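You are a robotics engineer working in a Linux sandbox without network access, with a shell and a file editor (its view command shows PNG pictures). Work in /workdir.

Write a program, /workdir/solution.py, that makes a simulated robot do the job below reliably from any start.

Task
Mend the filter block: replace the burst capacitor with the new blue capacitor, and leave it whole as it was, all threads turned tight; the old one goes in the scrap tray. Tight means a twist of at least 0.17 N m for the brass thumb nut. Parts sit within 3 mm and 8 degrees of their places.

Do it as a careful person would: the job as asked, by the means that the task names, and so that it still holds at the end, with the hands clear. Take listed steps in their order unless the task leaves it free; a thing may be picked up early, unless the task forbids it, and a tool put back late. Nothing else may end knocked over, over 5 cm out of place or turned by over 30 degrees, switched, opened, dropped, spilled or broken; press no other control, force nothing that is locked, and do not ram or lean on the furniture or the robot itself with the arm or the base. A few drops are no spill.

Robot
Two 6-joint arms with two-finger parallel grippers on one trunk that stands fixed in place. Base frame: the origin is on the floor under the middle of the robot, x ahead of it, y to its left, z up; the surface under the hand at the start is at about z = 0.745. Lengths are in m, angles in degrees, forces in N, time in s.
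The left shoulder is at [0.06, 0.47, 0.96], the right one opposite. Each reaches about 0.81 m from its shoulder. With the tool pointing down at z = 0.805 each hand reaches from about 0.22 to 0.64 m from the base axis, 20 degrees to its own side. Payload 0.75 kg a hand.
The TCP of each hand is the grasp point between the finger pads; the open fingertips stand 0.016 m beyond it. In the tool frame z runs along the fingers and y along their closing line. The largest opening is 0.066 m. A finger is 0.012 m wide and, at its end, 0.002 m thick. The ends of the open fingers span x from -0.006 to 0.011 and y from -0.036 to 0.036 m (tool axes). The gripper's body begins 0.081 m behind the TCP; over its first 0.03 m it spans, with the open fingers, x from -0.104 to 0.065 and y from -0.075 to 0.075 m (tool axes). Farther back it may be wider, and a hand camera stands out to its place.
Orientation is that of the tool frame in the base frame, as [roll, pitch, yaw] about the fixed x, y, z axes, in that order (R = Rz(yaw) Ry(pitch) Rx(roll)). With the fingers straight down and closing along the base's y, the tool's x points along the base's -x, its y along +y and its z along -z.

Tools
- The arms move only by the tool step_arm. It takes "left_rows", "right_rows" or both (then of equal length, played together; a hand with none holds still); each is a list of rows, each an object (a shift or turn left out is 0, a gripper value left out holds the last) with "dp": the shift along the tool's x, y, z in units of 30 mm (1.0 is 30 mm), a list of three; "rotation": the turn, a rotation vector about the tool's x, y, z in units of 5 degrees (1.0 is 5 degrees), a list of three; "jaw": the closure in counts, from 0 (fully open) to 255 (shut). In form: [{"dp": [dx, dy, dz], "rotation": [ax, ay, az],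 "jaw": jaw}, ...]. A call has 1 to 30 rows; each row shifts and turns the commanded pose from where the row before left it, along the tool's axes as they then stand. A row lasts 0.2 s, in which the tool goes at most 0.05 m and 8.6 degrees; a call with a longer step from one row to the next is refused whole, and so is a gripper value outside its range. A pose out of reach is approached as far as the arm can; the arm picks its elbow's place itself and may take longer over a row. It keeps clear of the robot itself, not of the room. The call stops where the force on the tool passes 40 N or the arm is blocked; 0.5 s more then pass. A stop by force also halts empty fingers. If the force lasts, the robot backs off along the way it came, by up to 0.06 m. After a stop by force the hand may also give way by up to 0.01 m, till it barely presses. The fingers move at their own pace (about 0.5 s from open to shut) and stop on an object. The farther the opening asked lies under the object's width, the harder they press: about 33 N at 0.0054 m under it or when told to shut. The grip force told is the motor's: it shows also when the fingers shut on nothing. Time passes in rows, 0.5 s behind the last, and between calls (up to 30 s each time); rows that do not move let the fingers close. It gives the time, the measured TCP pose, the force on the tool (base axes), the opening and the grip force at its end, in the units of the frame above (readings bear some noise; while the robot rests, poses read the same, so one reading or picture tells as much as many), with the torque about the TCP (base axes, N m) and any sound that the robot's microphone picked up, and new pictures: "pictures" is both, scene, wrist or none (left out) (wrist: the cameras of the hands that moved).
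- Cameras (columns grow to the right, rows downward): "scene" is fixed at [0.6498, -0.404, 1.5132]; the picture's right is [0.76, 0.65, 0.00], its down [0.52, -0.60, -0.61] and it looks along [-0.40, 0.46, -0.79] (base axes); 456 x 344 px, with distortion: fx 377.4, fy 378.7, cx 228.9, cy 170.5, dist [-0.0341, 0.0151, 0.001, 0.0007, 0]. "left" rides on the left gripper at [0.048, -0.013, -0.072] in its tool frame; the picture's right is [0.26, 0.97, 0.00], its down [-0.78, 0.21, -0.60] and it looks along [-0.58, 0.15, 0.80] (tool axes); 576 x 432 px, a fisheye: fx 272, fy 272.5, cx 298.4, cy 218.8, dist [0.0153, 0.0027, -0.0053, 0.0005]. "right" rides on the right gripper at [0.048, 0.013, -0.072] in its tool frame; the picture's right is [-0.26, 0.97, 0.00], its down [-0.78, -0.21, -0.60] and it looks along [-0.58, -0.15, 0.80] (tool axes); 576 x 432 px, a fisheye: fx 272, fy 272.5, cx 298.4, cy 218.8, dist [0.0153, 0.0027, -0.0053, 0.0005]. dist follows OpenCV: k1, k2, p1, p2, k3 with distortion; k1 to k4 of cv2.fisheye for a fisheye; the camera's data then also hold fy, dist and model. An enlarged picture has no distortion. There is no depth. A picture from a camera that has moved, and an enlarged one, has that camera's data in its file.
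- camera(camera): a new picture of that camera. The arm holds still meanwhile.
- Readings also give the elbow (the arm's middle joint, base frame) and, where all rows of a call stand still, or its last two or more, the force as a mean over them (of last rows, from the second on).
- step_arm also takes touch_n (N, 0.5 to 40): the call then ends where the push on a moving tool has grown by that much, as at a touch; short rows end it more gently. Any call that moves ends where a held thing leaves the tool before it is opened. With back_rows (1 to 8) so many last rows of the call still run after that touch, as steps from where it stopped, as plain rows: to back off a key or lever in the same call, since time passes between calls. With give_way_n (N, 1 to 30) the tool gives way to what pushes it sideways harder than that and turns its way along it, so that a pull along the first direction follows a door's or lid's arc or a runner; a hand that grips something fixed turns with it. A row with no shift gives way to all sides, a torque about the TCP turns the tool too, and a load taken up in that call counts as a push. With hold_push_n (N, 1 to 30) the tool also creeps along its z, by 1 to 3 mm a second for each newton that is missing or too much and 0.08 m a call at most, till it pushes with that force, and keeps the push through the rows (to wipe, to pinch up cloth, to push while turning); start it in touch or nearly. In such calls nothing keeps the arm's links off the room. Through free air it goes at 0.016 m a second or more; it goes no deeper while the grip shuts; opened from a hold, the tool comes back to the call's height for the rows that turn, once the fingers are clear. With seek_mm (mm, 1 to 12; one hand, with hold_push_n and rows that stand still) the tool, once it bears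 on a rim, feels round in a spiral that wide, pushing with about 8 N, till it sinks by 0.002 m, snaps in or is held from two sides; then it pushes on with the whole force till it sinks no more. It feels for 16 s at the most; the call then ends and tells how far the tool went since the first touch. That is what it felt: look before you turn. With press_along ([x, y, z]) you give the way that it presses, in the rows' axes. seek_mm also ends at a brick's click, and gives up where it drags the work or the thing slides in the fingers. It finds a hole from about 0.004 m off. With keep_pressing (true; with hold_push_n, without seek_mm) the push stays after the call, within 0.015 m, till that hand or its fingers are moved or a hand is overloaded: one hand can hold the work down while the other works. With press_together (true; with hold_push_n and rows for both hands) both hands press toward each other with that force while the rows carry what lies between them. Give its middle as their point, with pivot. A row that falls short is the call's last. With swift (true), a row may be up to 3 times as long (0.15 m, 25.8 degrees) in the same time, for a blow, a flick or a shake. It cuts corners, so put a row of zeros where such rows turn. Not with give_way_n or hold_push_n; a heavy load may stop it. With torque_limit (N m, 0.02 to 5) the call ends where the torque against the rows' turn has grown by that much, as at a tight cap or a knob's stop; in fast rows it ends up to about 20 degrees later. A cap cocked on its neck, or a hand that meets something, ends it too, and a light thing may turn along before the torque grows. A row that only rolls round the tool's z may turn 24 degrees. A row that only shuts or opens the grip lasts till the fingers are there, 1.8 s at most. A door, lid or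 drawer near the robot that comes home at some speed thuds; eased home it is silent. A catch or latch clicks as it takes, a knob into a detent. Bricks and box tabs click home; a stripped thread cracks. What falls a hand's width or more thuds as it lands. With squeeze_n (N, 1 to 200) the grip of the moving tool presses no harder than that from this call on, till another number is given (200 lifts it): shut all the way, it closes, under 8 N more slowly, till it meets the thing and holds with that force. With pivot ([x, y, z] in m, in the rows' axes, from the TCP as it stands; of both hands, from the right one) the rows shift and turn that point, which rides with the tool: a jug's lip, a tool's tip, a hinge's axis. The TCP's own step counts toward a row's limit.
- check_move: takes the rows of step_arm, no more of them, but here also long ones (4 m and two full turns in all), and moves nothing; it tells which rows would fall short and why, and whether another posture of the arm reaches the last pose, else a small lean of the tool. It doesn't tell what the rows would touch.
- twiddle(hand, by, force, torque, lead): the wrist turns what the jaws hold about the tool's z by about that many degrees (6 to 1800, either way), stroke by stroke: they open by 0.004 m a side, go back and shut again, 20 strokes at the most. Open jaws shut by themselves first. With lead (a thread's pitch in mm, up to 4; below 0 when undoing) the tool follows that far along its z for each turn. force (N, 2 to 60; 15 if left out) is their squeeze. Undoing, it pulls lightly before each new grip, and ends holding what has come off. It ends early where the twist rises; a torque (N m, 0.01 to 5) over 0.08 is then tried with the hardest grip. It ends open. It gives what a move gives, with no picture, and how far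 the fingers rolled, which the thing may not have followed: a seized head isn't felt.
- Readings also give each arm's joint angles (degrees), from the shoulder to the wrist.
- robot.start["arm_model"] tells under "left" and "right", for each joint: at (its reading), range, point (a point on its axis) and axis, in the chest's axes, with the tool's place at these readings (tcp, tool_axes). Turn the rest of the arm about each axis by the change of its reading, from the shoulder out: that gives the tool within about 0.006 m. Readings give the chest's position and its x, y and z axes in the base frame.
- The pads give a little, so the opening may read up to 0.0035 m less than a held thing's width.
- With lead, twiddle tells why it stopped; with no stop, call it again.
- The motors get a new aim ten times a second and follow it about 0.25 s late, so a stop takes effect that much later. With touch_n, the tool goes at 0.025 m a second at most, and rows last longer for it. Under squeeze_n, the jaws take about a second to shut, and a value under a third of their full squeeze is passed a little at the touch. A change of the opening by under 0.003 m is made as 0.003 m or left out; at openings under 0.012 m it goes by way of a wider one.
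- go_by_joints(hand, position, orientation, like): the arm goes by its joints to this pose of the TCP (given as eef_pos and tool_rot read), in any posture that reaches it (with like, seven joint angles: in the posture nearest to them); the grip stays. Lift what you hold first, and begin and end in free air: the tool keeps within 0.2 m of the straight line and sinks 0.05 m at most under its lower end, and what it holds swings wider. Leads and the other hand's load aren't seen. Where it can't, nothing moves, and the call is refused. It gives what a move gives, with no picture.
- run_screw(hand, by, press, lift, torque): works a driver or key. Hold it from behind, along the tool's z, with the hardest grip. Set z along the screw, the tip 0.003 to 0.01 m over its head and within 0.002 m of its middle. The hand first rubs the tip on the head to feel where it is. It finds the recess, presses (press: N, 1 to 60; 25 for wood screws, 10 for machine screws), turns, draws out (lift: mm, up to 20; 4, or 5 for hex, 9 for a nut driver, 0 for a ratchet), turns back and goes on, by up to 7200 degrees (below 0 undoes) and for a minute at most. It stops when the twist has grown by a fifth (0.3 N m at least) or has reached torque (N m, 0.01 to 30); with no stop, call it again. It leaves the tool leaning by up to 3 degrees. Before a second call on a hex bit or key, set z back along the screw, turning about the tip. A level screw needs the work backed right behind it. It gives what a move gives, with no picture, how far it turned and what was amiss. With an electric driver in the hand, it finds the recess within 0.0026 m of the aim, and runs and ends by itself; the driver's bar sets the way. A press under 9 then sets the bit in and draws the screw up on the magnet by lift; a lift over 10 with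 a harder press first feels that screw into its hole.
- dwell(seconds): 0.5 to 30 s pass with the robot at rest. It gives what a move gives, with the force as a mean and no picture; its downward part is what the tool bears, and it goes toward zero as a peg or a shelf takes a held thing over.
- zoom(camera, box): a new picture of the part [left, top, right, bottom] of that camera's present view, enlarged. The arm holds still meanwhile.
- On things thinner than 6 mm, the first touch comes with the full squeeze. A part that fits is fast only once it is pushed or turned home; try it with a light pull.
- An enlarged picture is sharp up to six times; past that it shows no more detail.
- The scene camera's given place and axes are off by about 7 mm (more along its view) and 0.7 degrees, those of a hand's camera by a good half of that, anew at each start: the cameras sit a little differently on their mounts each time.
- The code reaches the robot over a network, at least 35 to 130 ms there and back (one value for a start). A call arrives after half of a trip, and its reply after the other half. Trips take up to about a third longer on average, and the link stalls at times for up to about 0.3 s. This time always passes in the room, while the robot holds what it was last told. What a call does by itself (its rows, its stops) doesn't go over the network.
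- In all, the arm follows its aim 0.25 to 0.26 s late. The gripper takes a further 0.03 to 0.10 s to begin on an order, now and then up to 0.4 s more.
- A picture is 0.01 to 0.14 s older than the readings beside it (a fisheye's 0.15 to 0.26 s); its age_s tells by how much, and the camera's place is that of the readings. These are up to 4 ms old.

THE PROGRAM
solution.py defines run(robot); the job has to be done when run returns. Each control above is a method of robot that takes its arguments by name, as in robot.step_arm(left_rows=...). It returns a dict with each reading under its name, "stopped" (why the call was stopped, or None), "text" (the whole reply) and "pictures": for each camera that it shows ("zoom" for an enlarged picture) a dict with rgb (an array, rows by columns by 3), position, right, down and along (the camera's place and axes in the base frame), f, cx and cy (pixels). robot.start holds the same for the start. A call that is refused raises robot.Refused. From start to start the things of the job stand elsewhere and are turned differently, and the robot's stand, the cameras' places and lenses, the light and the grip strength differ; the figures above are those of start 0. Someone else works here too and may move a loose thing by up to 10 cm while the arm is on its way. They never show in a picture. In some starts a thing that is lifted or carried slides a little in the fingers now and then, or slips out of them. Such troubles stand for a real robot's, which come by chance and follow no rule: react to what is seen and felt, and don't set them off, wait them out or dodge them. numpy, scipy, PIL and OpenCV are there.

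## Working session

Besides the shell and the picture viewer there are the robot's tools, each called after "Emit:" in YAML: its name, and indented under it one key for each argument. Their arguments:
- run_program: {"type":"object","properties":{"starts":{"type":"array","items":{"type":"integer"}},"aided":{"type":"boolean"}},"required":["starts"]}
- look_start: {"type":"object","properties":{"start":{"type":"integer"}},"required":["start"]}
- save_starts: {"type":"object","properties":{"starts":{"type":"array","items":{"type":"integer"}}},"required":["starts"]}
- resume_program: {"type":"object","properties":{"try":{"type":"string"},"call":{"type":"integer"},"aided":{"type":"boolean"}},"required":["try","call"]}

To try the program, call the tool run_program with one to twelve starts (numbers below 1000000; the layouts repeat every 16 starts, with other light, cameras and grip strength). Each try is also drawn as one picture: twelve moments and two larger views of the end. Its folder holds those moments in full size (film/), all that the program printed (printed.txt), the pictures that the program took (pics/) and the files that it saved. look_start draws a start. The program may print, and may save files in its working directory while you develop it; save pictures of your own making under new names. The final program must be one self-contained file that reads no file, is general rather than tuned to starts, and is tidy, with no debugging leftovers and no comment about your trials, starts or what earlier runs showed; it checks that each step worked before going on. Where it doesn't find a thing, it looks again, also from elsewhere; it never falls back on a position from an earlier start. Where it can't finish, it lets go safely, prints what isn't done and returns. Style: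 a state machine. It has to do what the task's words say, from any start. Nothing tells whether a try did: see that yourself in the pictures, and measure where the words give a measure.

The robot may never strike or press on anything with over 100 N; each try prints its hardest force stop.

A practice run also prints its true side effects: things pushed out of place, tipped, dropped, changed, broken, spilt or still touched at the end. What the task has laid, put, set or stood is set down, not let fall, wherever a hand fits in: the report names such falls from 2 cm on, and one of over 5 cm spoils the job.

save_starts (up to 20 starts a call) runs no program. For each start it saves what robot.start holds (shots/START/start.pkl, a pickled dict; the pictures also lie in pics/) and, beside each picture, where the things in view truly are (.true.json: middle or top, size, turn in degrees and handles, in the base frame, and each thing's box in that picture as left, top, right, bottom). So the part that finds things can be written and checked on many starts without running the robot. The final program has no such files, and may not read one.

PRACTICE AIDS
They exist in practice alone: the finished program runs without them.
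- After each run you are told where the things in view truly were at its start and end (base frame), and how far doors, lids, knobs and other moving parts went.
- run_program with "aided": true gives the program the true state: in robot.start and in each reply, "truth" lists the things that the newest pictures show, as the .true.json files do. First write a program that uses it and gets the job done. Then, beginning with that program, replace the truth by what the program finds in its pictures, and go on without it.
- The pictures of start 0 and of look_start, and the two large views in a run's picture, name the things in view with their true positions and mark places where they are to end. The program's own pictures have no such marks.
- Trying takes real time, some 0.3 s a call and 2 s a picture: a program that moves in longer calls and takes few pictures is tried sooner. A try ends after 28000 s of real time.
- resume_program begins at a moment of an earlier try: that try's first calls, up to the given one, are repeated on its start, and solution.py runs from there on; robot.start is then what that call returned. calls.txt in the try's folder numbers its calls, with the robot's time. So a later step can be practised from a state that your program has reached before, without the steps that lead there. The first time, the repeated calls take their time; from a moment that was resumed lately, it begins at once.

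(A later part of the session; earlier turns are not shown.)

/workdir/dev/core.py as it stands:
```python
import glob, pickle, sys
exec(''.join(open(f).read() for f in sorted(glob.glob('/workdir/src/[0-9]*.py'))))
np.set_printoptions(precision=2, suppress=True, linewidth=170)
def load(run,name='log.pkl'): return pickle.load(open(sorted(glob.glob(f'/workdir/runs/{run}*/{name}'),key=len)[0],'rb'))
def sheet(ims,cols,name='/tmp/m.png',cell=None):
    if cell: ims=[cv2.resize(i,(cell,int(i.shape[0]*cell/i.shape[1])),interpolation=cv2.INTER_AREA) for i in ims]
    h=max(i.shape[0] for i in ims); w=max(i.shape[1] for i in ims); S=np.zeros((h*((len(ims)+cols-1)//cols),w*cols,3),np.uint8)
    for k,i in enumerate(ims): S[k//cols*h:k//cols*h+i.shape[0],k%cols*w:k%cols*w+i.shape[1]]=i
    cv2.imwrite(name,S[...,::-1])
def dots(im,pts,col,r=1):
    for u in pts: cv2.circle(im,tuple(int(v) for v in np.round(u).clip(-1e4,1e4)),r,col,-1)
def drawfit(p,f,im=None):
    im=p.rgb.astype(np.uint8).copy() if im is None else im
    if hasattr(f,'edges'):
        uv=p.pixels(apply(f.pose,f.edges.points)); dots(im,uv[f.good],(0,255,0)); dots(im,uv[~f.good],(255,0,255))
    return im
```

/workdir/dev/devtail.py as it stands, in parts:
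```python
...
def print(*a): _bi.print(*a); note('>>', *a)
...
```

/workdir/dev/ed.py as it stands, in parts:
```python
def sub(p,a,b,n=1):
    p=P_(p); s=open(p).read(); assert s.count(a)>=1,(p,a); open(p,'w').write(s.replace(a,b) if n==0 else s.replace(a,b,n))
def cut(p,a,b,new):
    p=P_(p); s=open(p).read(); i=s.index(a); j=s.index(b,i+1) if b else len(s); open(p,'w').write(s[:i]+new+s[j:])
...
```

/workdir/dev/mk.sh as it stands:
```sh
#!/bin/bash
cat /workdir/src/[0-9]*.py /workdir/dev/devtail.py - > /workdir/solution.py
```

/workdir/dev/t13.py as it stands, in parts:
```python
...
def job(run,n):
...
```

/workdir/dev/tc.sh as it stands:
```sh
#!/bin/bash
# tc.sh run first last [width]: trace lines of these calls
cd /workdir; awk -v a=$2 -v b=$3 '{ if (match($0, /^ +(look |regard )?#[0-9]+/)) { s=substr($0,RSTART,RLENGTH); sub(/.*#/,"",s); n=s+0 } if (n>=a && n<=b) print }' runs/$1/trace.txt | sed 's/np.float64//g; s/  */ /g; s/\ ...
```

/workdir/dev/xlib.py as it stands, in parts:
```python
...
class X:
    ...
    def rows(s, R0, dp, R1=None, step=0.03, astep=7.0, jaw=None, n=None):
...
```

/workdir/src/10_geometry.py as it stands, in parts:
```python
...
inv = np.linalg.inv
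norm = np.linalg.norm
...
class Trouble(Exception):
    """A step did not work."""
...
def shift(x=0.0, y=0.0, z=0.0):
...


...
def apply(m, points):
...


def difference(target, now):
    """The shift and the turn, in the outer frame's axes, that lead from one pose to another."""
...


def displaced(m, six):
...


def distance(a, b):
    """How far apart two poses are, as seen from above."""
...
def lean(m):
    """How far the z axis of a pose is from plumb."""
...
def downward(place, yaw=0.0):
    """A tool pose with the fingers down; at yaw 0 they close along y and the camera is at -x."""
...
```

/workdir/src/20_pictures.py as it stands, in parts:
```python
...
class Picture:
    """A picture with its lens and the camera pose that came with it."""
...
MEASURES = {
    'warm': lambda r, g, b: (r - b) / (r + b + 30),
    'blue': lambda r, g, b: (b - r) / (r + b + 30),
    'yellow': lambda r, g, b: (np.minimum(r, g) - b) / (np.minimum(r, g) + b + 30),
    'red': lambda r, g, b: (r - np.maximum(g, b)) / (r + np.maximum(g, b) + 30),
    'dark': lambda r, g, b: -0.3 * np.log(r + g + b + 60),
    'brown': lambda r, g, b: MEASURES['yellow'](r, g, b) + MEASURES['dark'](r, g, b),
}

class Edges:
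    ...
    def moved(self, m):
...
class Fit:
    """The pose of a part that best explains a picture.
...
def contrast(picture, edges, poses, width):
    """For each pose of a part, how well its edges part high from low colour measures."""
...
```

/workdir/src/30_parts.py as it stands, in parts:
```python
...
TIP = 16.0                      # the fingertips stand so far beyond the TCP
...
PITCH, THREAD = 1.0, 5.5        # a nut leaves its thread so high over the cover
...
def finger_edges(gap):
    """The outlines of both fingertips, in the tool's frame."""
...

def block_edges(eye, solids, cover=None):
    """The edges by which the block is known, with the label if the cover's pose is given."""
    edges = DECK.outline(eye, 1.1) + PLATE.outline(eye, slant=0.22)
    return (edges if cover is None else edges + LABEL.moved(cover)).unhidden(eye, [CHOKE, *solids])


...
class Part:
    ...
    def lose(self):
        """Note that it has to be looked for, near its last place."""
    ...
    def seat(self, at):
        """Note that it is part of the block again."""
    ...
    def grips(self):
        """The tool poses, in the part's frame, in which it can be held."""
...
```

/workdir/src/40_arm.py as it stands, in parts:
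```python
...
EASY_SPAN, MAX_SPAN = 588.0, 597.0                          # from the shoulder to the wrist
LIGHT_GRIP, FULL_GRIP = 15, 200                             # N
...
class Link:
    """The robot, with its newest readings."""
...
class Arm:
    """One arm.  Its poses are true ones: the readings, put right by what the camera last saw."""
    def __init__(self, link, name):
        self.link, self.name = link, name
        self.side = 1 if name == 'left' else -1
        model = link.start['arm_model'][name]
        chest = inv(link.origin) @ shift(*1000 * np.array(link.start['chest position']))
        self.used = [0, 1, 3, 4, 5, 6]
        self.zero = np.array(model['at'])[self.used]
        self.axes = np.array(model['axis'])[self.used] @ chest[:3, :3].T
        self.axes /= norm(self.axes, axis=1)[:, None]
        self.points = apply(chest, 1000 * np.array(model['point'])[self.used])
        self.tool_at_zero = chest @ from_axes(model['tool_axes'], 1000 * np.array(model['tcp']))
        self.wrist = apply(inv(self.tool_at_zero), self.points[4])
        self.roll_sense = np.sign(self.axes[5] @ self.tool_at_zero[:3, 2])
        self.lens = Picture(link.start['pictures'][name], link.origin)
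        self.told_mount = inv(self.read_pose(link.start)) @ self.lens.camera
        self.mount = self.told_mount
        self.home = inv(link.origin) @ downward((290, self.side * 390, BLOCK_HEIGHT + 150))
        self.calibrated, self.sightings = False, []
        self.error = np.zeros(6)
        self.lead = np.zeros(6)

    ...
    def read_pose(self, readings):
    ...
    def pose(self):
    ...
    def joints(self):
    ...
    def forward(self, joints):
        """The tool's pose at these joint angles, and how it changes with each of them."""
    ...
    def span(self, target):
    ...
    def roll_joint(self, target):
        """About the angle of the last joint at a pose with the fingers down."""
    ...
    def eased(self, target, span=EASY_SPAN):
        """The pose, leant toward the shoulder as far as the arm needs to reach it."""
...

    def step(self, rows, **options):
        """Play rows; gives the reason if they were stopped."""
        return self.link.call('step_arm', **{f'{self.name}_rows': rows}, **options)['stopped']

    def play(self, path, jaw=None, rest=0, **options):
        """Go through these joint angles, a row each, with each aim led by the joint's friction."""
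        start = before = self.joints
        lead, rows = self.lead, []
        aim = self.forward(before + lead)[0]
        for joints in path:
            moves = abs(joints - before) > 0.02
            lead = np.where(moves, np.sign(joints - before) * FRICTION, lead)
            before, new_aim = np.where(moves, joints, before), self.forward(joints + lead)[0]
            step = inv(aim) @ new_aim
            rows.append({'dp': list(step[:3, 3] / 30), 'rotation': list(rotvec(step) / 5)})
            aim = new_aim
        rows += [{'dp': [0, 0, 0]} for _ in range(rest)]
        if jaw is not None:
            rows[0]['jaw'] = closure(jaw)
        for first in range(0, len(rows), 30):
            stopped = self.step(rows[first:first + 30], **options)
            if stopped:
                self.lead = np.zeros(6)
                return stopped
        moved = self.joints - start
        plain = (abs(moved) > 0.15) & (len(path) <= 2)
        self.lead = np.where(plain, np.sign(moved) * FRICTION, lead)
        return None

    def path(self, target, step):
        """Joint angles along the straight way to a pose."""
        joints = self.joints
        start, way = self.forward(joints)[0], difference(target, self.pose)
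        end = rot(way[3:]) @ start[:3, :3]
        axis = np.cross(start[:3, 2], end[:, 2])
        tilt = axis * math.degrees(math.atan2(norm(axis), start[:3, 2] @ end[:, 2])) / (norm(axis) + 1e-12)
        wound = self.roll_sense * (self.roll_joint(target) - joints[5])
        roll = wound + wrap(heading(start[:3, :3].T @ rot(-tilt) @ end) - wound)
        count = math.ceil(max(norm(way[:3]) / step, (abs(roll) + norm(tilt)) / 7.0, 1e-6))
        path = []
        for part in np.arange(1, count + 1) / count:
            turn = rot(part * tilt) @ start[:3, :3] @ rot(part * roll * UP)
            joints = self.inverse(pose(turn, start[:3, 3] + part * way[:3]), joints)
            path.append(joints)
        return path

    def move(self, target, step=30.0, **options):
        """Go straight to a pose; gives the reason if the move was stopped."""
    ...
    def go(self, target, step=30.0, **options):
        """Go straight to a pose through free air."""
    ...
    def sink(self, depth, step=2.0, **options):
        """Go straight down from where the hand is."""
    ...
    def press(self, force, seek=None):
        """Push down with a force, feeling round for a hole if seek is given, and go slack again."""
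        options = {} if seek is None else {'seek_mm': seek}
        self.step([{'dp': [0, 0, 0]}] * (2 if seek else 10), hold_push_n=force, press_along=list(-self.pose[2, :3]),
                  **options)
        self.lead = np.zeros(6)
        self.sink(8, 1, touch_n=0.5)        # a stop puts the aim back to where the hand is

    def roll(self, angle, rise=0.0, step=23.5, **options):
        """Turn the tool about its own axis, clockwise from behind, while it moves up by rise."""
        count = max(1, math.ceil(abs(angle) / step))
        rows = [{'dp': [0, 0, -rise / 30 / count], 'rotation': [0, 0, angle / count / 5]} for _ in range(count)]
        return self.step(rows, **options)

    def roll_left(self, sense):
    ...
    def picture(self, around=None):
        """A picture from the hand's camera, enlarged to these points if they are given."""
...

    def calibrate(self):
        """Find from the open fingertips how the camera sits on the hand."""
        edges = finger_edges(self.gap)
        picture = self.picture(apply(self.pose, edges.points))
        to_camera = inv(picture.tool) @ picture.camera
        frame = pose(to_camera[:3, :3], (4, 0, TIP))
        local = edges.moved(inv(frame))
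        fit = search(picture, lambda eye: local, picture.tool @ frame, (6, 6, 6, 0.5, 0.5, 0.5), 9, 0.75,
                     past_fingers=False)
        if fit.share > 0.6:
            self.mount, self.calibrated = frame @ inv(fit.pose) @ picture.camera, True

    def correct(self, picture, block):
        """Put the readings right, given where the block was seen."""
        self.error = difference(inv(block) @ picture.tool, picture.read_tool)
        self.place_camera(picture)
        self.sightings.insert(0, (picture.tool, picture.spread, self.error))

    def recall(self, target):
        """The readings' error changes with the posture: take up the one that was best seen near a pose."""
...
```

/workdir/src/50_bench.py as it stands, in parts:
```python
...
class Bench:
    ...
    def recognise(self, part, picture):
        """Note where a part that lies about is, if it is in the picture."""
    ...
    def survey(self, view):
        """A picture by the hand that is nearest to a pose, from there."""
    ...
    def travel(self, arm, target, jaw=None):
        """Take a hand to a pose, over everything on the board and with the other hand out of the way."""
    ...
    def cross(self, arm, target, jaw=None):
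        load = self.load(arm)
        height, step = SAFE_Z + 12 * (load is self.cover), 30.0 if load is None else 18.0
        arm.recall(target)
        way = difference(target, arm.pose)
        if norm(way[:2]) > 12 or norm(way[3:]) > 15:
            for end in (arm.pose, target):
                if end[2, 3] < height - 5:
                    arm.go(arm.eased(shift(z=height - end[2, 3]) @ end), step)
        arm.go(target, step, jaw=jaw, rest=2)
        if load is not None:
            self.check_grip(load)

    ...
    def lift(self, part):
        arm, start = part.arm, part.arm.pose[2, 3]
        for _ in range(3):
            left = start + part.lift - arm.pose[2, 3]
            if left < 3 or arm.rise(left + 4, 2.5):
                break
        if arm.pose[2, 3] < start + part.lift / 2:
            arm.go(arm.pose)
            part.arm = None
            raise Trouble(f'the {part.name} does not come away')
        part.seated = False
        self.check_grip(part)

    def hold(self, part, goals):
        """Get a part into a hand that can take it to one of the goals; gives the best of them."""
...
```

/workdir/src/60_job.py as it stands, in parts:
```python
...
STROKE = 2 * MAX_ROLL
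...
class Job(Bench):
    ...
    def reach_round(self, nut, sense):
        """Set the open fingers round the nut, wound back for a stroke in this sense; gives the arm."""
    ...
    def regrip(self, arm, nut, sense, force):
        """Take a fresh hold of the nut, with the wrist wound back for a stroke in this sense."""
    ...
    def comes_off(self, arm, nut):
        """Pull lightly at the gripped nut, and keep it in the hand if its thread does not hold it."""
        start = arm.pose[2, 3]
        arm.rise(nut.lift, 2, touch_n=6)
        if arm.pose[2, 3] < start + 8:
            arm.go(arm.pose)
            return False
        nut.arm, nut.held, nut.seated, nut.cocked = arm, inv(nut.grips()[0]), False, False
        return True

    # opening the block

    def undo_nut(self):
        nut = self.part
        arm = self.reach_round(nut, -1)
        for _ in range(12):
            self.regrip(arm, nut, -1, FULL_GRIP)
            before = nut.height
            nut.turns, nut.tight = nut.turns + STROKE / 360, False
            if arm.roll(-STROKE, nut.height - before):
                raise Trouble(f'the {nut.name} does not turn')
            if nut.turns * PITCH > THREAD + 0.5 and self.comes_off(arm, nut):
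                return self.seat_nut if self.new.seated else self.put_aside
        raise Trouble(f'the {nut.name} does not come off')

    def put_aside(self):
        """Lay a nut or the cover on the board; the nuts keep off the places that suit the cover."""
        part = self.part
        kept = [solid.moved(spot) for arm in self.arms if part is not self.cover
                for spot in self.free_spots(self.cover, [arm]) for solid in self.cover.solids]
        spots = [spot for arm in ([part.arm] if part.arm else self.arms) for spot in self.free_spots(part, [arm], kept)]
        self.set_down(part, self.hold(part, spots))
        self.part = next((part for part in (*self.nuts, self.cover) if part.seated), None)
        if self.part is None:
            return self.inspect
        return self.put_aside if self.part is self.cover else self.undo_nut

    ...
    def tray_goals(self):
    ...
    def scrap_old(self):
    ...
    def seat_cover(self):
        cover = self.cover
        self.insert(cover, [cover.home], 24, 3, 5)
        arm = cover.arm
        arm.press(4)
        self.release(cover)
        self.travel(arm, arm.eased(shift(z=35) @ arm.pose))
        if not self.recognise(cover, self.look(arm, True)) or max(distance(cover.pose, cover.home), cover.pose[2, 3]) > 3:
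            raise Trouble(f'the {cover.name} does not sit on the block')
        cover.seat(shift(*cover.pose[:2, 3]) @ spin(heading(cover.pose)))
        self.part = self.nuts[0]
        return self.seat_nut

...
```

```bash
cd /workdir; cat dev/ed.py; cp -r src dev/src_v3; python3 - <<'E'
exec(open('/workdir/dev/ed.py').read())
sub('20',"""    'dark': lambda r, g, b: -0.3 * np.log(r + g + b + 60),
    'brown': lambda r, g, b: MEASURES['yellow'](r, g, b) + MEASURES['dark'](r, g, b),
""","""    'dark': lambda r, g, b: -0.3 * np.log(np.maximum(np.maximum(r, g), b) + 20),
    'brown': lambda r, g, b: MEASURES['yellow'](r, g, b) - 0.3 * np.log(r + g + b + 60),
""")
cut('40',"    def calibrate(self):","    def correct(",'''    def calibrate(self):
        """Find from the open fingertips how the camera sits on the hand.  Two pictures have to agree."""
        mount = camera_mount(self.picture(apply(self.pose, finger_edges(self.gap).points)), self.mount)
        if mount is not None:
            self.calibrated = any(norm((mount - other)[:3, 3]) < 1.2 for other in self.mounts)
            self.mount = mount
            self.mounts.append(mount)

''')
sub('40',"self.calibrated, self.sightings = False, []","self.calibrated, self.mounts, self.sightings = False, [], []")
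sub('30',"def block_edges(",'''def camera_mount(picture, guess):
    """The camera's pose in the tool's frame, by the outlines of the fingertips, or None."""
    frame = pose(guess[:3, :3], (4, 0, TIP))
    edges, start = finger_edges(picture.gap).moved(inv(frame)), picture.camera @ inv(guess) @ frame
    for step in (2.0, 0.7):
        poses = [start @ shift(*offset) for offset in np.mgrid[-5:6, -5:6, -6:7:2].reshape(3, -1).T * step]
        start = poses[contrast(picture, edges, poses, step * picture.focal[0] / 100).argmax()]
    fit = Fit(picture, lambda eye: edges, start, (6, 6, 6, 0.5, 0.5, 0.5), reaches=(6, 4, 3, 3), past_fingers=False)
    return frame @ inv(fit.pose) @ picture.camera if fit.share > 0.7 else None


def block_edges(''')
E
cat > dev/t22.py <<'E'
exec(open('/workdir/dev/core.py').read())
import time
Z=pickle.load(open('/workdir/dev/calib.pkl','rb'))
class R: pass
last=[None]; _i=Fit.__init__
def _f(self,*a,**k): _i(self,*a,**k); last[0]=self
Fit.__init__=_f
ims=[]
for s,cam,n,z,gap in Z:
    r=R(); r.start=pickle.load(open(f'/workdir/shots/{s}/start.pkl','rb')); a=Arm(Link(r),cam)
    p=Picture(z,a.link.origin); p.gap=gap; t=time.time()
    m=camera_mount(p,a.told_mount); f=last[0]; t=time.time()-t
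    q=a.lens; q.gap=66.; m2=camera_mount(q,a.told_mount); f2=last[0]
    print(s,cam[0],n,f'{f.share:.2f} {f2.share:.2f} {t:.1f}s',None if m is None else difference(m,a.told_mount).round(1), None if m is None or m2 is None else (m2-m)[:3,3].round(1))
    if f.share<0.8: ims.append(drawfit(p,f))
if ims: sheet(ims[:8],4,cell=400)
E
python3 dev/t22.py
```

```text
def sub(p,a,b,n=1):
    p=P_(p); s=open(p).read(); assert s.count(a)>=1,(p,a); open(p,'w').write(s.replace(a,b) if n==0 else s.replace(a,b,n))
def cut(p,a,b,new):
    p=P_(p); s=open(p).read(); i=s.index(a); j=s.index(b,i+1) if b else len(s); open(p,'w').write(s[:i]+new+s[j:])
def P_(p):
    import glob
    return glob.glob(f'/workdir/src/{p}*')[0] if '/' not in p else p
0 l 3 0.91 0.98 0.2s [-0.5  2.2  0.8  0.2  0.   0.3] [-0.1  0.   0.5]
0 r 7 0.73 0.92 0.2s [-4.8 -3.   2.9 -0.1 -0.1 -0.5] [-0.2  0.3  0.2]
1 l 3 0.85 0.94 0.2s [-1.4  1.8 -2.   0.3 -0.2  0. ] [-0.3 -0.   0.4]
1 r 7 0.79 0.96 0.2s [-0.7 -0.6  9.  -0.2 -0.2 -0. ] [-0.2 -0.1 -0.1]
1 r 10 0.78 0.96 0.2s [-0.8 -0.6  8.9 -0.2 -0.1 -0. ] [-0.2 -0.   0. ]
4 l 3 0.77 0.97 0.2s [ 2.9 -4.2 -5.8  0.2  0.  -0.1] [-0.1  0.2  0.6]
4 r 7 0.86 0.76 0.2s [ 3.  -3.4 -3.3 -0.5 -0.1  0.4] [-0.2  0.5  0.5]
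7 l 3 0.73 0.92 0.2s [ 0.  -3.9 -0.5  0.1 -0.3  0.1] [-0.3  0.4  0.3]
7 r 7 0.84 0.98 0.2s [-1.  -1.2  7.  -0.3 -0.1  0. ] [-0.3  0.   0.3]
0 l 3 0.91 0.98 0.2s [-0.5  2.2  0.8  0.2  0.   0.3] [-0.1 -0.   0.4]
0 r 7 0.73 0.92 0.2s [-4.7 -3.   2.9 -0.1 -0.1 -0.5] [-0.3  0.3  0.2]
12 l 3 0.68 0.98 0.2s None None
12 r 7 0.96 0.83 0.2s [-1.2 -4.  -3.8 -0.7 -0.1  0.4] [-0.3  0.6  0.2]
3 l 3 0.67 0.89 0.2s None None
3 r 7 0.91 0.94 0.2s [-4.2 -2.8 -0.9 -0.4 -0.1 -0. ] [-0.3  0.5  0.2]
9 l 3 0.77 0.98 0.2s [-1.3  2.7 -4.9  0.4 -0.1 -0. ] [-0.1 -0.   0.5]
9 r 7 0.74 0.98 0.2s [-1.7  2.4  0.2 -0.2 -0.1  0. ] [-0.3 -0.1  0.3]
17 l 3 0.81 0.95 0.2s [ 2.5 -1.5 -0.9  0.3 -0.2 -0.2] [-0.3  0.2  0.4]
17 r 7 0.68 0.89 0.2s None None
17 r 10 0.69 0.89 0.2s None None
20 l 3 0.83 0.98 0.2s [ 2.5  1.4 -1.4  0.3 -0.2 -0.1] [-0.1  0.1  0.1]
20 r 7 0.81 0.71 0.2s [ 2.9  0.8 -2.6 -0.4 -0.   0.3] [-2.4 -2.9  7.7]
21 l 3 0.94 0.98 0.2s [ 4.7  3.5 -0.9  0.4 -0.2  0.1] [-0.3 -0.2  0.3]
21 r 7 0.83 0.98 0.2s [-0.1 -2.1 -0.3 -0.4 -0.2  0.2] [-0.4  0.4  0.2]
22 l 3 0.71 0.83 0.2s [-0.6 -1.4  7.4  0.2  0.1 -0. ] [0.1 0.2 0.2]
22 r 7 0.82 0.91 0.2s [ 1.3  2.2 -7.3 -0.4 -0.1  0.3] [-0.3  0.3  0.3]
23 l 3 0.81 0.98 0.2s [ 0.4 -0.2 -4.8  0.4 -0.1 -0.4] [-0.3  0.3  0.5]
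23 r 7 0.85 0.98 0.2s [-0.9 -4.1  4.2 -0.5 -0.1  0.1] [-0.2  0.4  0.4]
24 l 3 0.81 0.98 0.2s [ 0.1  1.1  2.8  0.4 -0.1 -0.2] [-0.1  0.2  0.3]
24 r 7 0.82 0.93 0.2s [ 0.5  2.1  1.5 -0.4 -0.2  0.3] [-0.6 -0.1  0.8]
26 l 3 0.91 0.98 0.2s [ 3.   4.5 -3.2  0.2 -0.1  0.3] [-0.3 -0.2  0.4]
26 r 7 0.86 0.93 0.2s [ 4.4 -0.8 -2.8 -0.4 -0.1  0.2] [-0.3  0.2  0.3]
27 l 3 0.92 0.81 0.2s [-1.5  1.7 -1.2  0.4 -0.3 -0.1] [-0.7  0.1  0. ]
27 r 7 0.81 0.98 0.2s [-1.2 -1.8  2.  -0.4 -0.2  0.1] [-0.4  0.3  0.2]
29 l 3 0.87 0.98 0.2s [ 4.1  0.5 -3.1  0.4 -0.1 -0.2] [-0.2  0.1  0.1]
29 r 7 0.96 0.95 0.2s [-0.1 -4.1 -1.2 -0.4 -0.2 -0.1] [-0.4  0.7  0.2]
30 l 3 0.75 0.97 0.2s [-0.6  3.5 -2.   0.7 -0.1 -0.4] [-0.2 -0.2  0.4]
30 r 7 0.95 0.98 0.2s [ 1.7 -0.8  4.7 -0.2  0.  -0. ] [-0.   0.1  0.2]
31 l 3 0.69 0.98 0.2s None None
31 r 7 0.91 0.61 0.2s [-8.8 -2.4  4.5 -0.5 -0.2  0.2] None
31 r 10 0.73 0.61 0.2s [-8.8 -2.3  4.7 -0.5 -0.2  0.2] None
31 r 13 0.86 0.61 0.2s [-8.9 -2.5  4.7 -0.5 -0.1  0.2] None
31 r 21 0.69 0.61 0.2s None None
31 r 24 0.73 0.61 0.2s [-8.8 -2.4  4.7 -0.5 -0.2  0.2] None
33 l 3 0.77 0.95 0.2s [ 2.8 -2.  -4.8  0.1 -0.   0.2] [-0.2  0.2  0.6]
33 r 7 0.88 0.98 0.2s [ 5.7 -3.1 -1.6 -0.1  0.  -0.3] [-0.4  0.4  0.8]
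49 l 3 0.87 0.98 0.2s [-1.8  2.6  3.7  0.7  0.1 -0.5] [-0.  -0.1  0.4]
49 r 7 0.75 0.98 0.2s [-2.6  1.6  7.8 -0.2 -0.2  0. ] [-0.3  0.1  0.4]
49 r 10 0.72 0.98 0.2s [-2.6  1.6  7.8 -0.2 -0.2  0. ] [-0.2  0.1  0.3]
```

```bash
cd /workdir; python3 - <<'E'
exec(open('/workdir/dev/ed.py').read())
sub('30',"def camera_mount(picture, guess):","def camera_mount(picture, gap, guess):")
sub('30',"finger_edges(picture.gap).moved(inv(frame)), picture","finger_edges(gap).moved(inv(frame)), picture")
sub('30',"""    for step in (2.0, 0.7):
        poses = [start @ shift(*offset) for offset in np.mgrid[-5:6, -5:6, -6:7:2].reshape(3, -1).T * step]
""","""    for step, count in ((2.0, 8), (0.7, 4)):
        offsets = np.mgrid[-count:count + 1, -count:count + 1, -count:count + 1:2].reshape(3, -1).T
        poses = [start @ shift(*step * offset) for offset in offsets]
""")
sub('30',"if fit.share > 0.7 else None","if fit.share > 0.55 else None")
cut('40',"    def calibrate(self):","    def correct(",'''    def calibrate(self):
        """Find from the open fingertips how the camera sits on the hand.  Two pictures have to agree."""
        picture = self.picture(apply(self.pose, finger_edges(self.gap).points))
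        mount = camera_mount(picture, self.gap, self.told_mount)
        if mount is not None:
            self.calibrated = any(other is not None and norm((mount - other)[:3, 3]) < 1.5 for other in self.mounts)
            self.mount = mount
            self.mounts.append(mount)

''')
sub('40',"self.calibrated, self.mounts, self.sightings = False, [], []","self.calibrated, self.sightings = False, []")
sub('40',"        self.mount = self.told_mount\n","        self.mount, self.mounts = self.told_mount, [camera_mount(self.lens, self.gap, self.told_mount)]\n")
E
sed -i 's/camera_mount(p,a/camera_mount(p,gap,a/; s/camera_mount(q,a/camera_mount(q,66.,a/' dev/t22.py; python3 dev/t22.py | awk '{print}' | grep -E "None|^20 |^31 |^17 "; cat > dev/t23.py <<'E'
exec(open('/workdir/dev/core.py').read())
class R: pass
last=[None]; _i=Fit.__init__
def _f(self,*a,**k): _i(self,*a,**k); last[0]=self
Fit.__init__=_f
D=[]
for s in range(56):
  for cam in ('left','right'):
    r=R(); r.start=pickle.load(open(f'/workdir/shots/{s}/start.pkl','rb')); a=Arm(Link(r),cam)
    m=a.mounts[0]
    if m is None or last[0].share<0.8: print(s,cam,round(last[0].share,2),None if m is None else difference(m,a.told_mount))
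    if m is not None: D.append(difference(m,a.told_mount))
print(np.std(D,0),np.mean(D,0),np.abs(D).max(0))
E
python3 dev/t23.py; python3 - <<'E'
import pickle
L=pickle.load(open('/workdir/runs/035_start18/log.pkl','rb'))
exec(open('/workdir/dev/t13.py').read().split("if __name__")[0])
J=job('035_start18',0); a=J.arms[0]
p=Picture(L[2][3]['pictures']['zoom'],a.link.origin)
print(difference(camera_mount(p,66.,a.told_mount),a.told_mount), difference(camera_mount(a.lens,66.,a.told_mount),a.told_mount))
E
```

```text
17 l 3 0.81 0.95 0.3s [ 2.5 -1.5 -0.9  0.3 -0.2 -0.2] [-0.3  0.2  0.4]
17 r 7 0.68 0.89 0.4s [-2.6  3.8  6.5 -0.4 -0.1  0.5] [-0.3 -0.   0.4]
17 r 10 0.69 0.89 0.4s [-2.7  3.7  6.5 -0.4 -0.   0.5] [-0.1  0.1  0.3]
20 l 3 0.83 0.98 0.3s [ 2.5  1.4 -1.4  0.3 -0.2 -0.1] [-0.1  0.1  0.1]
20 r 7 0.81 0.71 0.3s [ 2.9  0.8 -2.6 -0.4 -0.   0.3] [-2.4 -2.9  7.7]
31 l 3 0.69 0.98 0.3s [-4.4  3.6  1.7  0.5  0.  -0. ] [ 0.  -0.1  0.2]
31 r 7 0.91 0.61 0.4s [-8.8 -2.4  4.5 -0.5 -0.2  0.2] [-0.5  0.4  0.1]
31 r 10 0.73 0.61 0.4s [-8.8 -2.3  4.7 -0.5 -0.2  0.2] [-0.5  0.3 -0. ]
31 r 13 0.86 0.61 0.4s [-8.9 -2.5  4.7 -0.5 -0.1  0.2] [-0.4  0.4 -0.1]
31 r 21 0.69 0.61 0.3s [-9.  -2.3  4.7 -0.4 -0.1  0.2] [-0.3  0.3 -0. ]
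31 r 24 0.73 0.61 0.4s [-8.8 -2.4  4.7 -0.5 -0.2  0.2] [-0.5  0.3 -0.1]
4 right 0.76 [ 2.84 -2.88 -2.84 -0.34 -0.1   0.39]
15 left 0.79 [ 2.64 -0.18  2.74  0.33 -0.06 -0.22]
18 right 0.78 [-2.6  -1.78 -0.39 -0.46 -0.1   0.37]
19 right 0.66 [-1.04  1.26  6.05  0.27 -0.09 -0.63]
20 right 0.71 [ 0.57 -2.11  5.1   0.34 -0.03 -0.76]
31 right 0.61 [-9.36 -2.05  4.81 -0.41 -0.02  0.45]
32 right 0.49 None
48 right 0.69 [-2.51  5.26 -3.85 -0.11 -0.08 -0.12]
51 right 0.69 [-3.57 -4.26  5.83  0.06 -0.   -0.23]
[3.44 2.69 4.08 0.32 0.05 0.3 ] [ 0.21  0.13  0.88  0.01 -0.07  0.01] [10.13  7.3  10.56  0.59  0.19  0.76]
[ 6.61 -0.11 -8.22 -0.06 -0.16  0.48] [ 6.07 -0.   -7.79 -0.09  0.02  0.36]
```

```bash
cd /workdir; dev/tc.sh 035_start26 125 175 230 | cut -c1-230 | head -70
```

```text
 #125 l cross n=3 p=[2.4 -0.1 38.3] tilt=[0.5 0.1] j=41 sp=501 F=[-0.3, -0.8, 1.4] tw=-0.07 gap=30.9 
 look #126 share 0.98 of 1 spread 0.31 err [11.79 -5.2 -2.74 4.43 -1.03 -0.75]
 #127 l cross n=3 p=[1.7 -0.4 12.2] tilt=[0. 0.1] j=41 sp=497 F=[0.1, -0.4, 0.6] tw=0.02 gap=30.9 
 look #128 share 0.98 of 1 spread 0.21 err [11.71 -5.22 -3.01 4.26 -0.84 -1. ]
 #129 l enclose n=9 touch=8 p=[1.1 -0.5 -10.6] tilt=[-0.4 -0.2] j=41 sp=495 F=[-0.4, -1.0, 1.5] tw=-0.02 gap=30.9 
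 #130 l grip/take n=1 squee=200 p=[1.3 0.2 -10.8] tilt=[-0.3 -0.1] j=41 sp=494 F=[0.8, -1.4, 5.2] tw=-0.05 gap=20.4 
 #131 l lift n=12 p=[-0.7 1.7 15.8] tilt=[-0.6 -0.2] j=41 sp=496 F=[0.1, -0.4, -2.1] tw=-0.04 gap=20.4 pop
 #132 l cross n=3 p=[0.1 2.6 52. ] tilt=[-0.1 -0.2] j=42 sp=502 F=[-0.1, 0.2, -2.7] tw=-0.01 gap=20.4 
>> scrap_old: the left hand cannot reach its goal
== recover at call 132
== scrap_old at call 133
>> scrap_old: the left hand cannot reach its goal
== recover at call 133
== scrap_old at call 134
>> scrap_old: the left hand cannot reach its goal
== recover at call 134
== scrap_old at call 135
>> scrap_old: the left hand cannot reach its goal
== recover at call 135
== scrap_old at call 136
>> scrap_old: the left hand cannot reach its goal
== recover at call 136
== scrap_old at call 137
>> scrap_old: the left hand cannot reach its goal
== give_up at call 137
 #139 l cross n=14 p=[101.2 163. 48.8] tilt=[4.5 3.7] j=113 sp=494 F=[-3.3, 0.9, 0.4] tw=-0.04 gap=20.4 
 #140 l cross n=6 p=[102.3 165.9 -13.2] tilt=[-0.1 0.4] j=109 sp=495 F=[-3.1, 1.5, 0.7] tw=0.01 gap=20.4 
 look #141 share 0.75 of 2 spread 2.61 err [4.91 -7.03 -2. 4.45 -0.32 -0.85]
 regard #142 burst capacitor True share 0.82 of 1 held [1.09 0.13 10.14] place [96.79 163.6 -23.25] <burst c [100, 165, -23] 0.0 1>
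 #143 l set_down n=3 p=[102.9 165.1 -24.7] tilt=[1. 0.4] j=108 sp=496 F=[-2.7, 1.6, 0.6] tw=0.02 gap=20.4 
 #144 l set_down n=18 touch=4 p=[104.8 165. -39.8] tilt=[1.3 0.4] j=108 sp=496 F=[-0.1, -0.5, 3.0] tw=-0.01 gap=20.4 STOP 12 
 #145 l grip/release n=1 p=[104.7 165. -39.8] tilt=[1.3 0.4] j=108 sp=496 F=[1.0, -0.6, -0.1] tw=-0.01 gap=31.5 
 #146 l release n=4 p=[101.8 165.8 -19.1] tilt=[0.7 0.5] j=108 sp=496 F=[0.2, 0.0, -1.6] tw=0.01 gap=31.5 
>> Not done: the burst capacitor is not in the scrap tray
>> Not done: the new capacitor is not in its clips
>> Not done: the cover is not on the block
>> Not done: the left nut is not tight
>> Not done: the right nut is not tight
== finish at call 146
 #147 l cross n=3 p=[107.9 168.4 51.9] tilt=[0.5 0.7] j=109 sp=506 F=[0.3, 0.6, -1.5] tw=-0.02 gap=31.5 
 #148 l cross n=16 p=[-141.3 267.8 152.1] tilt=[-2.9 4.2] j=19 sp=320 F=[1.2, -0.7, 0.2] tw=0.04 gap=31.5 
 #149 r cross n=3 p=[-147.2 -510.2 145.4] tilt=[-0.7 -0.2] j=21 sp=315 F=[-2.4, -1.4, -1.5] tw=0.04 gap=66.0 
real 483.07080149650574 cpu 29.013106231
```

```bash
cd /workdir; cat > dev/t24.py <<'E'
exec(open('/workdir/dev/t13.py').read().split("if __name__")[0])
J=job('035_start26',133); old=J.old; arm=old.arm
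goal=J.hold(old,J.tray_goals()); print(goal, J.tray.pose[:3,3], arm.points[1], arm.error)
T=shift(z=95)@goal@inv(old.held); print(T, arm.span(T), arm.roll_joint(T), lean(T))
E_=arm.eased(T); print(E_,arm.span(E_),lean(E_),arm.roll_joint(E_))
err=arm.error.copy(); arm.recall(E_); print(arm.error, arm.span(E_))
_inv=arm.inverse
def iv(t,j):
    print('  ',t[:3,3],j,round(float(np.linalg.norm(apply(t,arm.wrist)-arm.points[1])),1)); return _inv(t,j)
arm.inverse=iv
arm.path(E_,18)
E
python3 dev/t24.py 2>&1 | tail -45
```

```text
[[   0.47    0.87   -0.16    0.01]
 [  -0.81    0.5     0.3  -210.64]
 [   0.34   -0.01    0.94  -39.5 ]
 [   0.      0.      0.      1.  ]] [  22.8  -223.67  -57.26] [-370.65  351.07  142.  ] [12.3  -4.96 -3.06  4.26 -1.31 -0.38]
[[  -0.47    0.87    0.16   -1.13]
 [   0.81    0.5    -0.3  -208.46]
 [  -0.34   -0.01   -0.94   65.64]
 [   0.      0.      0.      1.  ]] 593.9073817024499 -3.8683596642798648 19.679730901051116
[[  -0.47    0.87    0.18   -1.13]
 [   0.8     0.5    -0.32 -208.46]
 [  -0.37   -0.01   -0.93   65.64]
 [   0.      0.      0.      1.  ]] 587.1097619143575 21.67273077769901 -3.918323344321152
[12.3  -4.96 -3.06  4.26 -1.31 -0.38] 587.1097619143575
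   [-12.59 -10.57  56.69] [41.7 32.2 79.2  4.6 66.7 41.7] 509.6
   [-12.72 -28.13  57.8 ] [42.99 33.53 76.71  5.13 66.46 37.68] 517.1
   [-12.85 -45.69  58.91] [44.25 34.96 74.06  5.58 66.26 33.67] 524.8
   [-12.98 -63.24  60.02] [45.46 36.49 71.22  5.97 66.12 29.65] 532.6
   [-13.11 -80.8   61.13] [46.65 38.14 68.17  6.3  66.06 25.64] 540.7
   [-13.24 -98.36  62.23] [47.79 39.93 64.87  6.56 66.09 21.64] 549.0
   [ -13.37 -115.91   63.34] [48.91 41.87 61.29  6.75 66.24 17.64] 557.5
   [ -13.49 -133.47   64.45] [49.99 44.   57.36  6.88 66.54 13.65] 566.1
   [ -13.62 -151.03   65.56] [51.04 46.36 52.98  6.94 67.05  9.68] 575.0
   [ -13.75 -168.59   66.67] [52.05 49.03 48.    6.94 67.84  5.73] 584.0
   [ -13.88 -186.14   67.78] [53.04 52.15 42.14  6.87 69.07  1.82] 593.2
   [ -14.01 -203.7    68.88] [53.99 56.04 34.73  6.73 71.06 -2.02] 602.6
```

```bash
cd /workdir; cat > dev/t25.py <<'E'
exec(open('/workdir/dev/t13.py').read().split("if __name__")[0])
for run in ('035_start26','035_start33','035_start49'):
  J=job(run,0); L=load(run)
  for a in J.arms:
    D=[]
    for n,_,k,o in L:
        if a.name+'_rows' in k:
            q=np.array(o[f'{a.name}_joint angles'])[a.used]; F=a.forward(q)[0]; R=a.read_pose(o)
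            D.append([*difference(F,R), norm(apply(F,a.wrist)-a.points[1])-norm(apply(R,a.wrist)-a.points[1]), norm(apply(F,a.wrist)-a.points[1])])
    D=np.array(D); print(run,a.name,np.abs(D).max(0),D[:,6].mean())
a=J.arms[0]
print([round(float(norm(apply(a.forward(np.array([50,50,e,0,70,0.]))[0],a.wrist)-a.points[1])),1) for e in range(0,60,5)])
E
python3 dev/t25.py
```

```text
035_start26 left [  0.82   0.71   0.72   0.13   0.13   0.12   0.46 546.75] -0.05539006371442114
035_start26 right [  0.21   0.13   0.36   0.06   0.06   0.06   0.15 568.41] -0.0851575471774737
035_start33 left [  0.83   0.89   0.84   0.13   0.15   0.13   0.51 597.92] 0.03711657944288499
035_start33 right [  0.23   0.54   0.55   0.07   0.09   0.11   0.42 591.22] 0.261474640007756
035_start49 left [  0.73   0.82   1.     0.13   0.15   0.15   0.54 594.99] -0.0892267750982912
035_start49 right [  0.45   0.62   0.77   0.08   0.09   0.08   0.21 593.52] -0.01628530470577516
[602.9, 604.9, 605.8, 605.5, 604.0, 601.4, 597.7, 592.8, 586.8, 579.7, 571.5, 562.1]
```

```bash
cd /workdir; cat > dev/t24.py <<'E'
exec(open('/workdir/dev/t13.py').read().split("if __name__")[0])
J=job('035_start26',133); old=J.old; arm=old.arm
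def call(name,**k): raise SystemExit('call '+name)
J.link.call=call
_inv=arm.inverse
def iv(t,j):
    print('  ',t[:3,3],j,round(float(np.linalg.norm(apply(t,arm.wrist)-arm.points[1])),1)); return _inv(t,j)
arm.inverse=iv
J.scrap_old()
E
python3 dev/t24.py 2>&1 | tail -12
```

```text
    ~~~~~~~~~~~^^
  File "<string>", line 1421, in scrap_old
  File "<string>", line 1111, in travel
  File "<string>", line 1122, in cross
  File "<string>", line 820, in go
  File "<string>", line 816, in move
  File "<string>", line 810, in path
  File "/workdir/dev/t24.py", line 7, in iv
    print('  ',t[:3,3],j,round(float(np.linalg.norm(apply(t,arm.wrist)-arm.points[1])),1)); return _inv(t,j)
                                                                                                   ~~~~^^^^^
  File "<string>", line 746, in inverse
Trouble: the left hand cannot reach its goal
```

```bash
cd /workdir; python3 - <<'E'
exec(open('/workdir/dev/ed.py').read())
sub('40',"""        start, way = self.forward(joints)[0], difference(target, self.pose)
""","""        start = self.forward(joints)[0]
        way = difference(displaced(target, -self.error), self.read_pose(self.link.readings))
""")
sub('40',"""        self.sink(8, 1, touch_n=0.5)        # a stop puts the aim back to where the hand is
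""","""        self.slacken(-1)

    def slacken(self, sense):
        \"\"\"End a pull (sense 1) or a push by a touch stop, which puts the aim back to where the hand is.\"\"\"
        self.move(shift(z=8 * sense) @ self.pose, 1, touch_n=0.5)
""")
sub('50',"""            arm.go(arm.pose)
            part.arm = None
""","""            arm.slacken(1)
            part.arm = None
""")
sub('50',"        arm.go(target, step, jaw=jaw, rest=2)\n","        arm.go(arm.eased(target, MAX_SPAN), step, jaw=jaw, rest=2)\n")
cut('60',"        start = arm.pose[2, 3]\n        arm.rise(nut.lift","    # opening the block",'''        start = arm.pose[2, 3]
        for force in (6, 9):
            arm.rise(start + nut.lift - arm.pose[2, 3], 2, touch_n=force)
            if arm.pose[2, 3] > start + 8:
                nut.arm, nut.held, nut.seated, nut.cocked = arm, inv(nut.grips()[0]), False, False
                return True
        return False

''')
cut('60',"    def undo_nut(self):","    def put_aside",'''    def undo_nut(self):
        """The nut resists again at the end of its thread, so the strokes near there are slow."""
        nut = self.part
        arm = self.reach_round(nut, -1)
        for _ in range(12):
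            self.regrip(arm, nut, -1, FULL_GRIP)
            start, rise = arm.joints[5], min(THREAD - nut.height, PITCH * STROKE / 360)
            last = (nut.turns + STROKE / 360) * PITCH > THREAD
            stopped = arm.roll(-STROKE, rise, 8 if last else 23.5, torque_limit=0.8 if nut.tight or nut.cocked else 0.15)
            nut.turns, nut.tight = nut.turns + abs(arm.joints[5] - start) / 360, False
            if (stopped or last) and self.comes_off(arm, nut):
                return self.seat_nut if self.new.seated else self.put_aside
        raise Trouble(f'the {nut.name} does not come off')

''')
cut('60',"        self.travel(arm, arm.eased(shift(z=35)","        cover.seat(",'''        pictures = (self.survey(downward((x, 0, z))) for x, z in ((0, 80), (-25, 100), (20, 65)))
        if not any(picture.spread < 2 and self.recognise(cover, picture) for picture in pictures):
            cover.lose()
        if cover.lost or max(distance(cover.pose, cover.home), cover.pose[2, 3]) > 3:
            raise Trouble(f'the {cover.name} does not sit on the block')
''')
sub('60',"""        arm = cover.arm
        arm.press(4)
""","""        cover.arm.press(4)
""")
sub('40',"""        rows = [{'dp': [0, 0, -rise / 30 / count], 'rotation': [0, 0, angle / count / 5]} for _ in range(count)]
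        return self.step(rows, **options)
""","""        rows = [{'dp': [0, 0, -rise / 30 / count], 'rotation': [0, 0, angle / count / 5]} for _ in range(count)]
        return self.step(rows, **options)
""")
cut('40',"    def step(self, rows","    def play(",'''    def step(self, rows, **options):
        """Play rows; gives the reason if they were stopped."""
        for first in range(0, len(rows), 30):
            stopped = self.link.call('step_arm', **{f'{self.name}_rows': rows[first:first + 30]}, **options)['stopped']
            if stopped:
                self.lead = np.zeros(6)
                return stopped
        return None

''')
cut('40',"        for first in range(0, len(rows), 30):\n            stopped = self.step(","        moved = self.joints",'''        stopped = self.step(rows, **options)
        if stopped:
            return stopped
''')
E
grep -n "_getframe(2).f_code" dev/devtail.py | cut -c1-100; cat dev/sum.py
```

```text
16:        note(f"  #{BASE + len(LOG)} t={o['time']:.0f} {h[0]} {_sys._getframe(2).f_code.co_name}/{
import sys,re,glob
for d in [d for a in sys.argv[1:] if a[0]!='-' for d in sorted(glob.glob(f'/workdir/runs/{a}*'),key=lambda s:(len(s),s))]:
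    T=open(d+'/trace.txt').read().split('\n'); t=0; out=[]; ev=[]; last=''; fm=(0,'')
    for l in T:
        l=re.sub(' +',' ',l.replace('np.float64','')).replace('[ ','[')
        m=re.match(r' #(\d+) t=(\d+) (\w) (\S+) ',l)
        if m:
            t=int(m[2]); F=eval(re.search(r'F=(\[.*?\])',l)[1]); f=sum(v*v for v in F)**.5
            if f>13 and 'press' not in l and 'seat_new' not in l: ev.append(f'F{f:.0f}@{m[1]}:{m[4].split("/")[1]}')
            if 'seek_' in l: ev.append(f'seek@{m[1]}({t-tp}s)')
            if 'stopped' in l and 'touch' not in l and 'torqu' not in l and 'seek' not in l: ev.append(f'STOP@{m[1]}')
            if re.search(r'thud|crack|clat|click',l): ev.append(f'SND@{m[1]}:{l.split()[-1]}')
            tp=t
        elif l.startswith('=='): w=l.split(); out.append(f'{"".join(x[0] for x in w[1].split("_"))}{w[-1]}')
        elif l.startswith('>>'): ev.append(f'\n   !! t={t} '+l[3:]+'\n  ')
        elif 'Error' in l or 'Trouble' in l: ev.append('\n   EXC '+l)
        elif 'recognise' in l and 'False' in l: ev.append('lost:'+l.split(' False')[0].split()[-1])
        elif 'regard' in l and 'False' in l: ev.append('unseen:'+l.split()[1])
        elif l.startswith('real'): last=f'real {float(l.split()[1]):.0f} cpu {float(l.split()[3]):.0f}'
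    print(d[14:],f't={t}',last,' '.join(out)); print('  ',' '.join(ev))
```

```bash
cd /workdir; dev/mk.sh </dev/null; python3 -m pyflakes solution.py 2>/dev/null | head; python3 -c "import ast;ast.parse(open('solution.py').read())"
```

```text
(no output)
```

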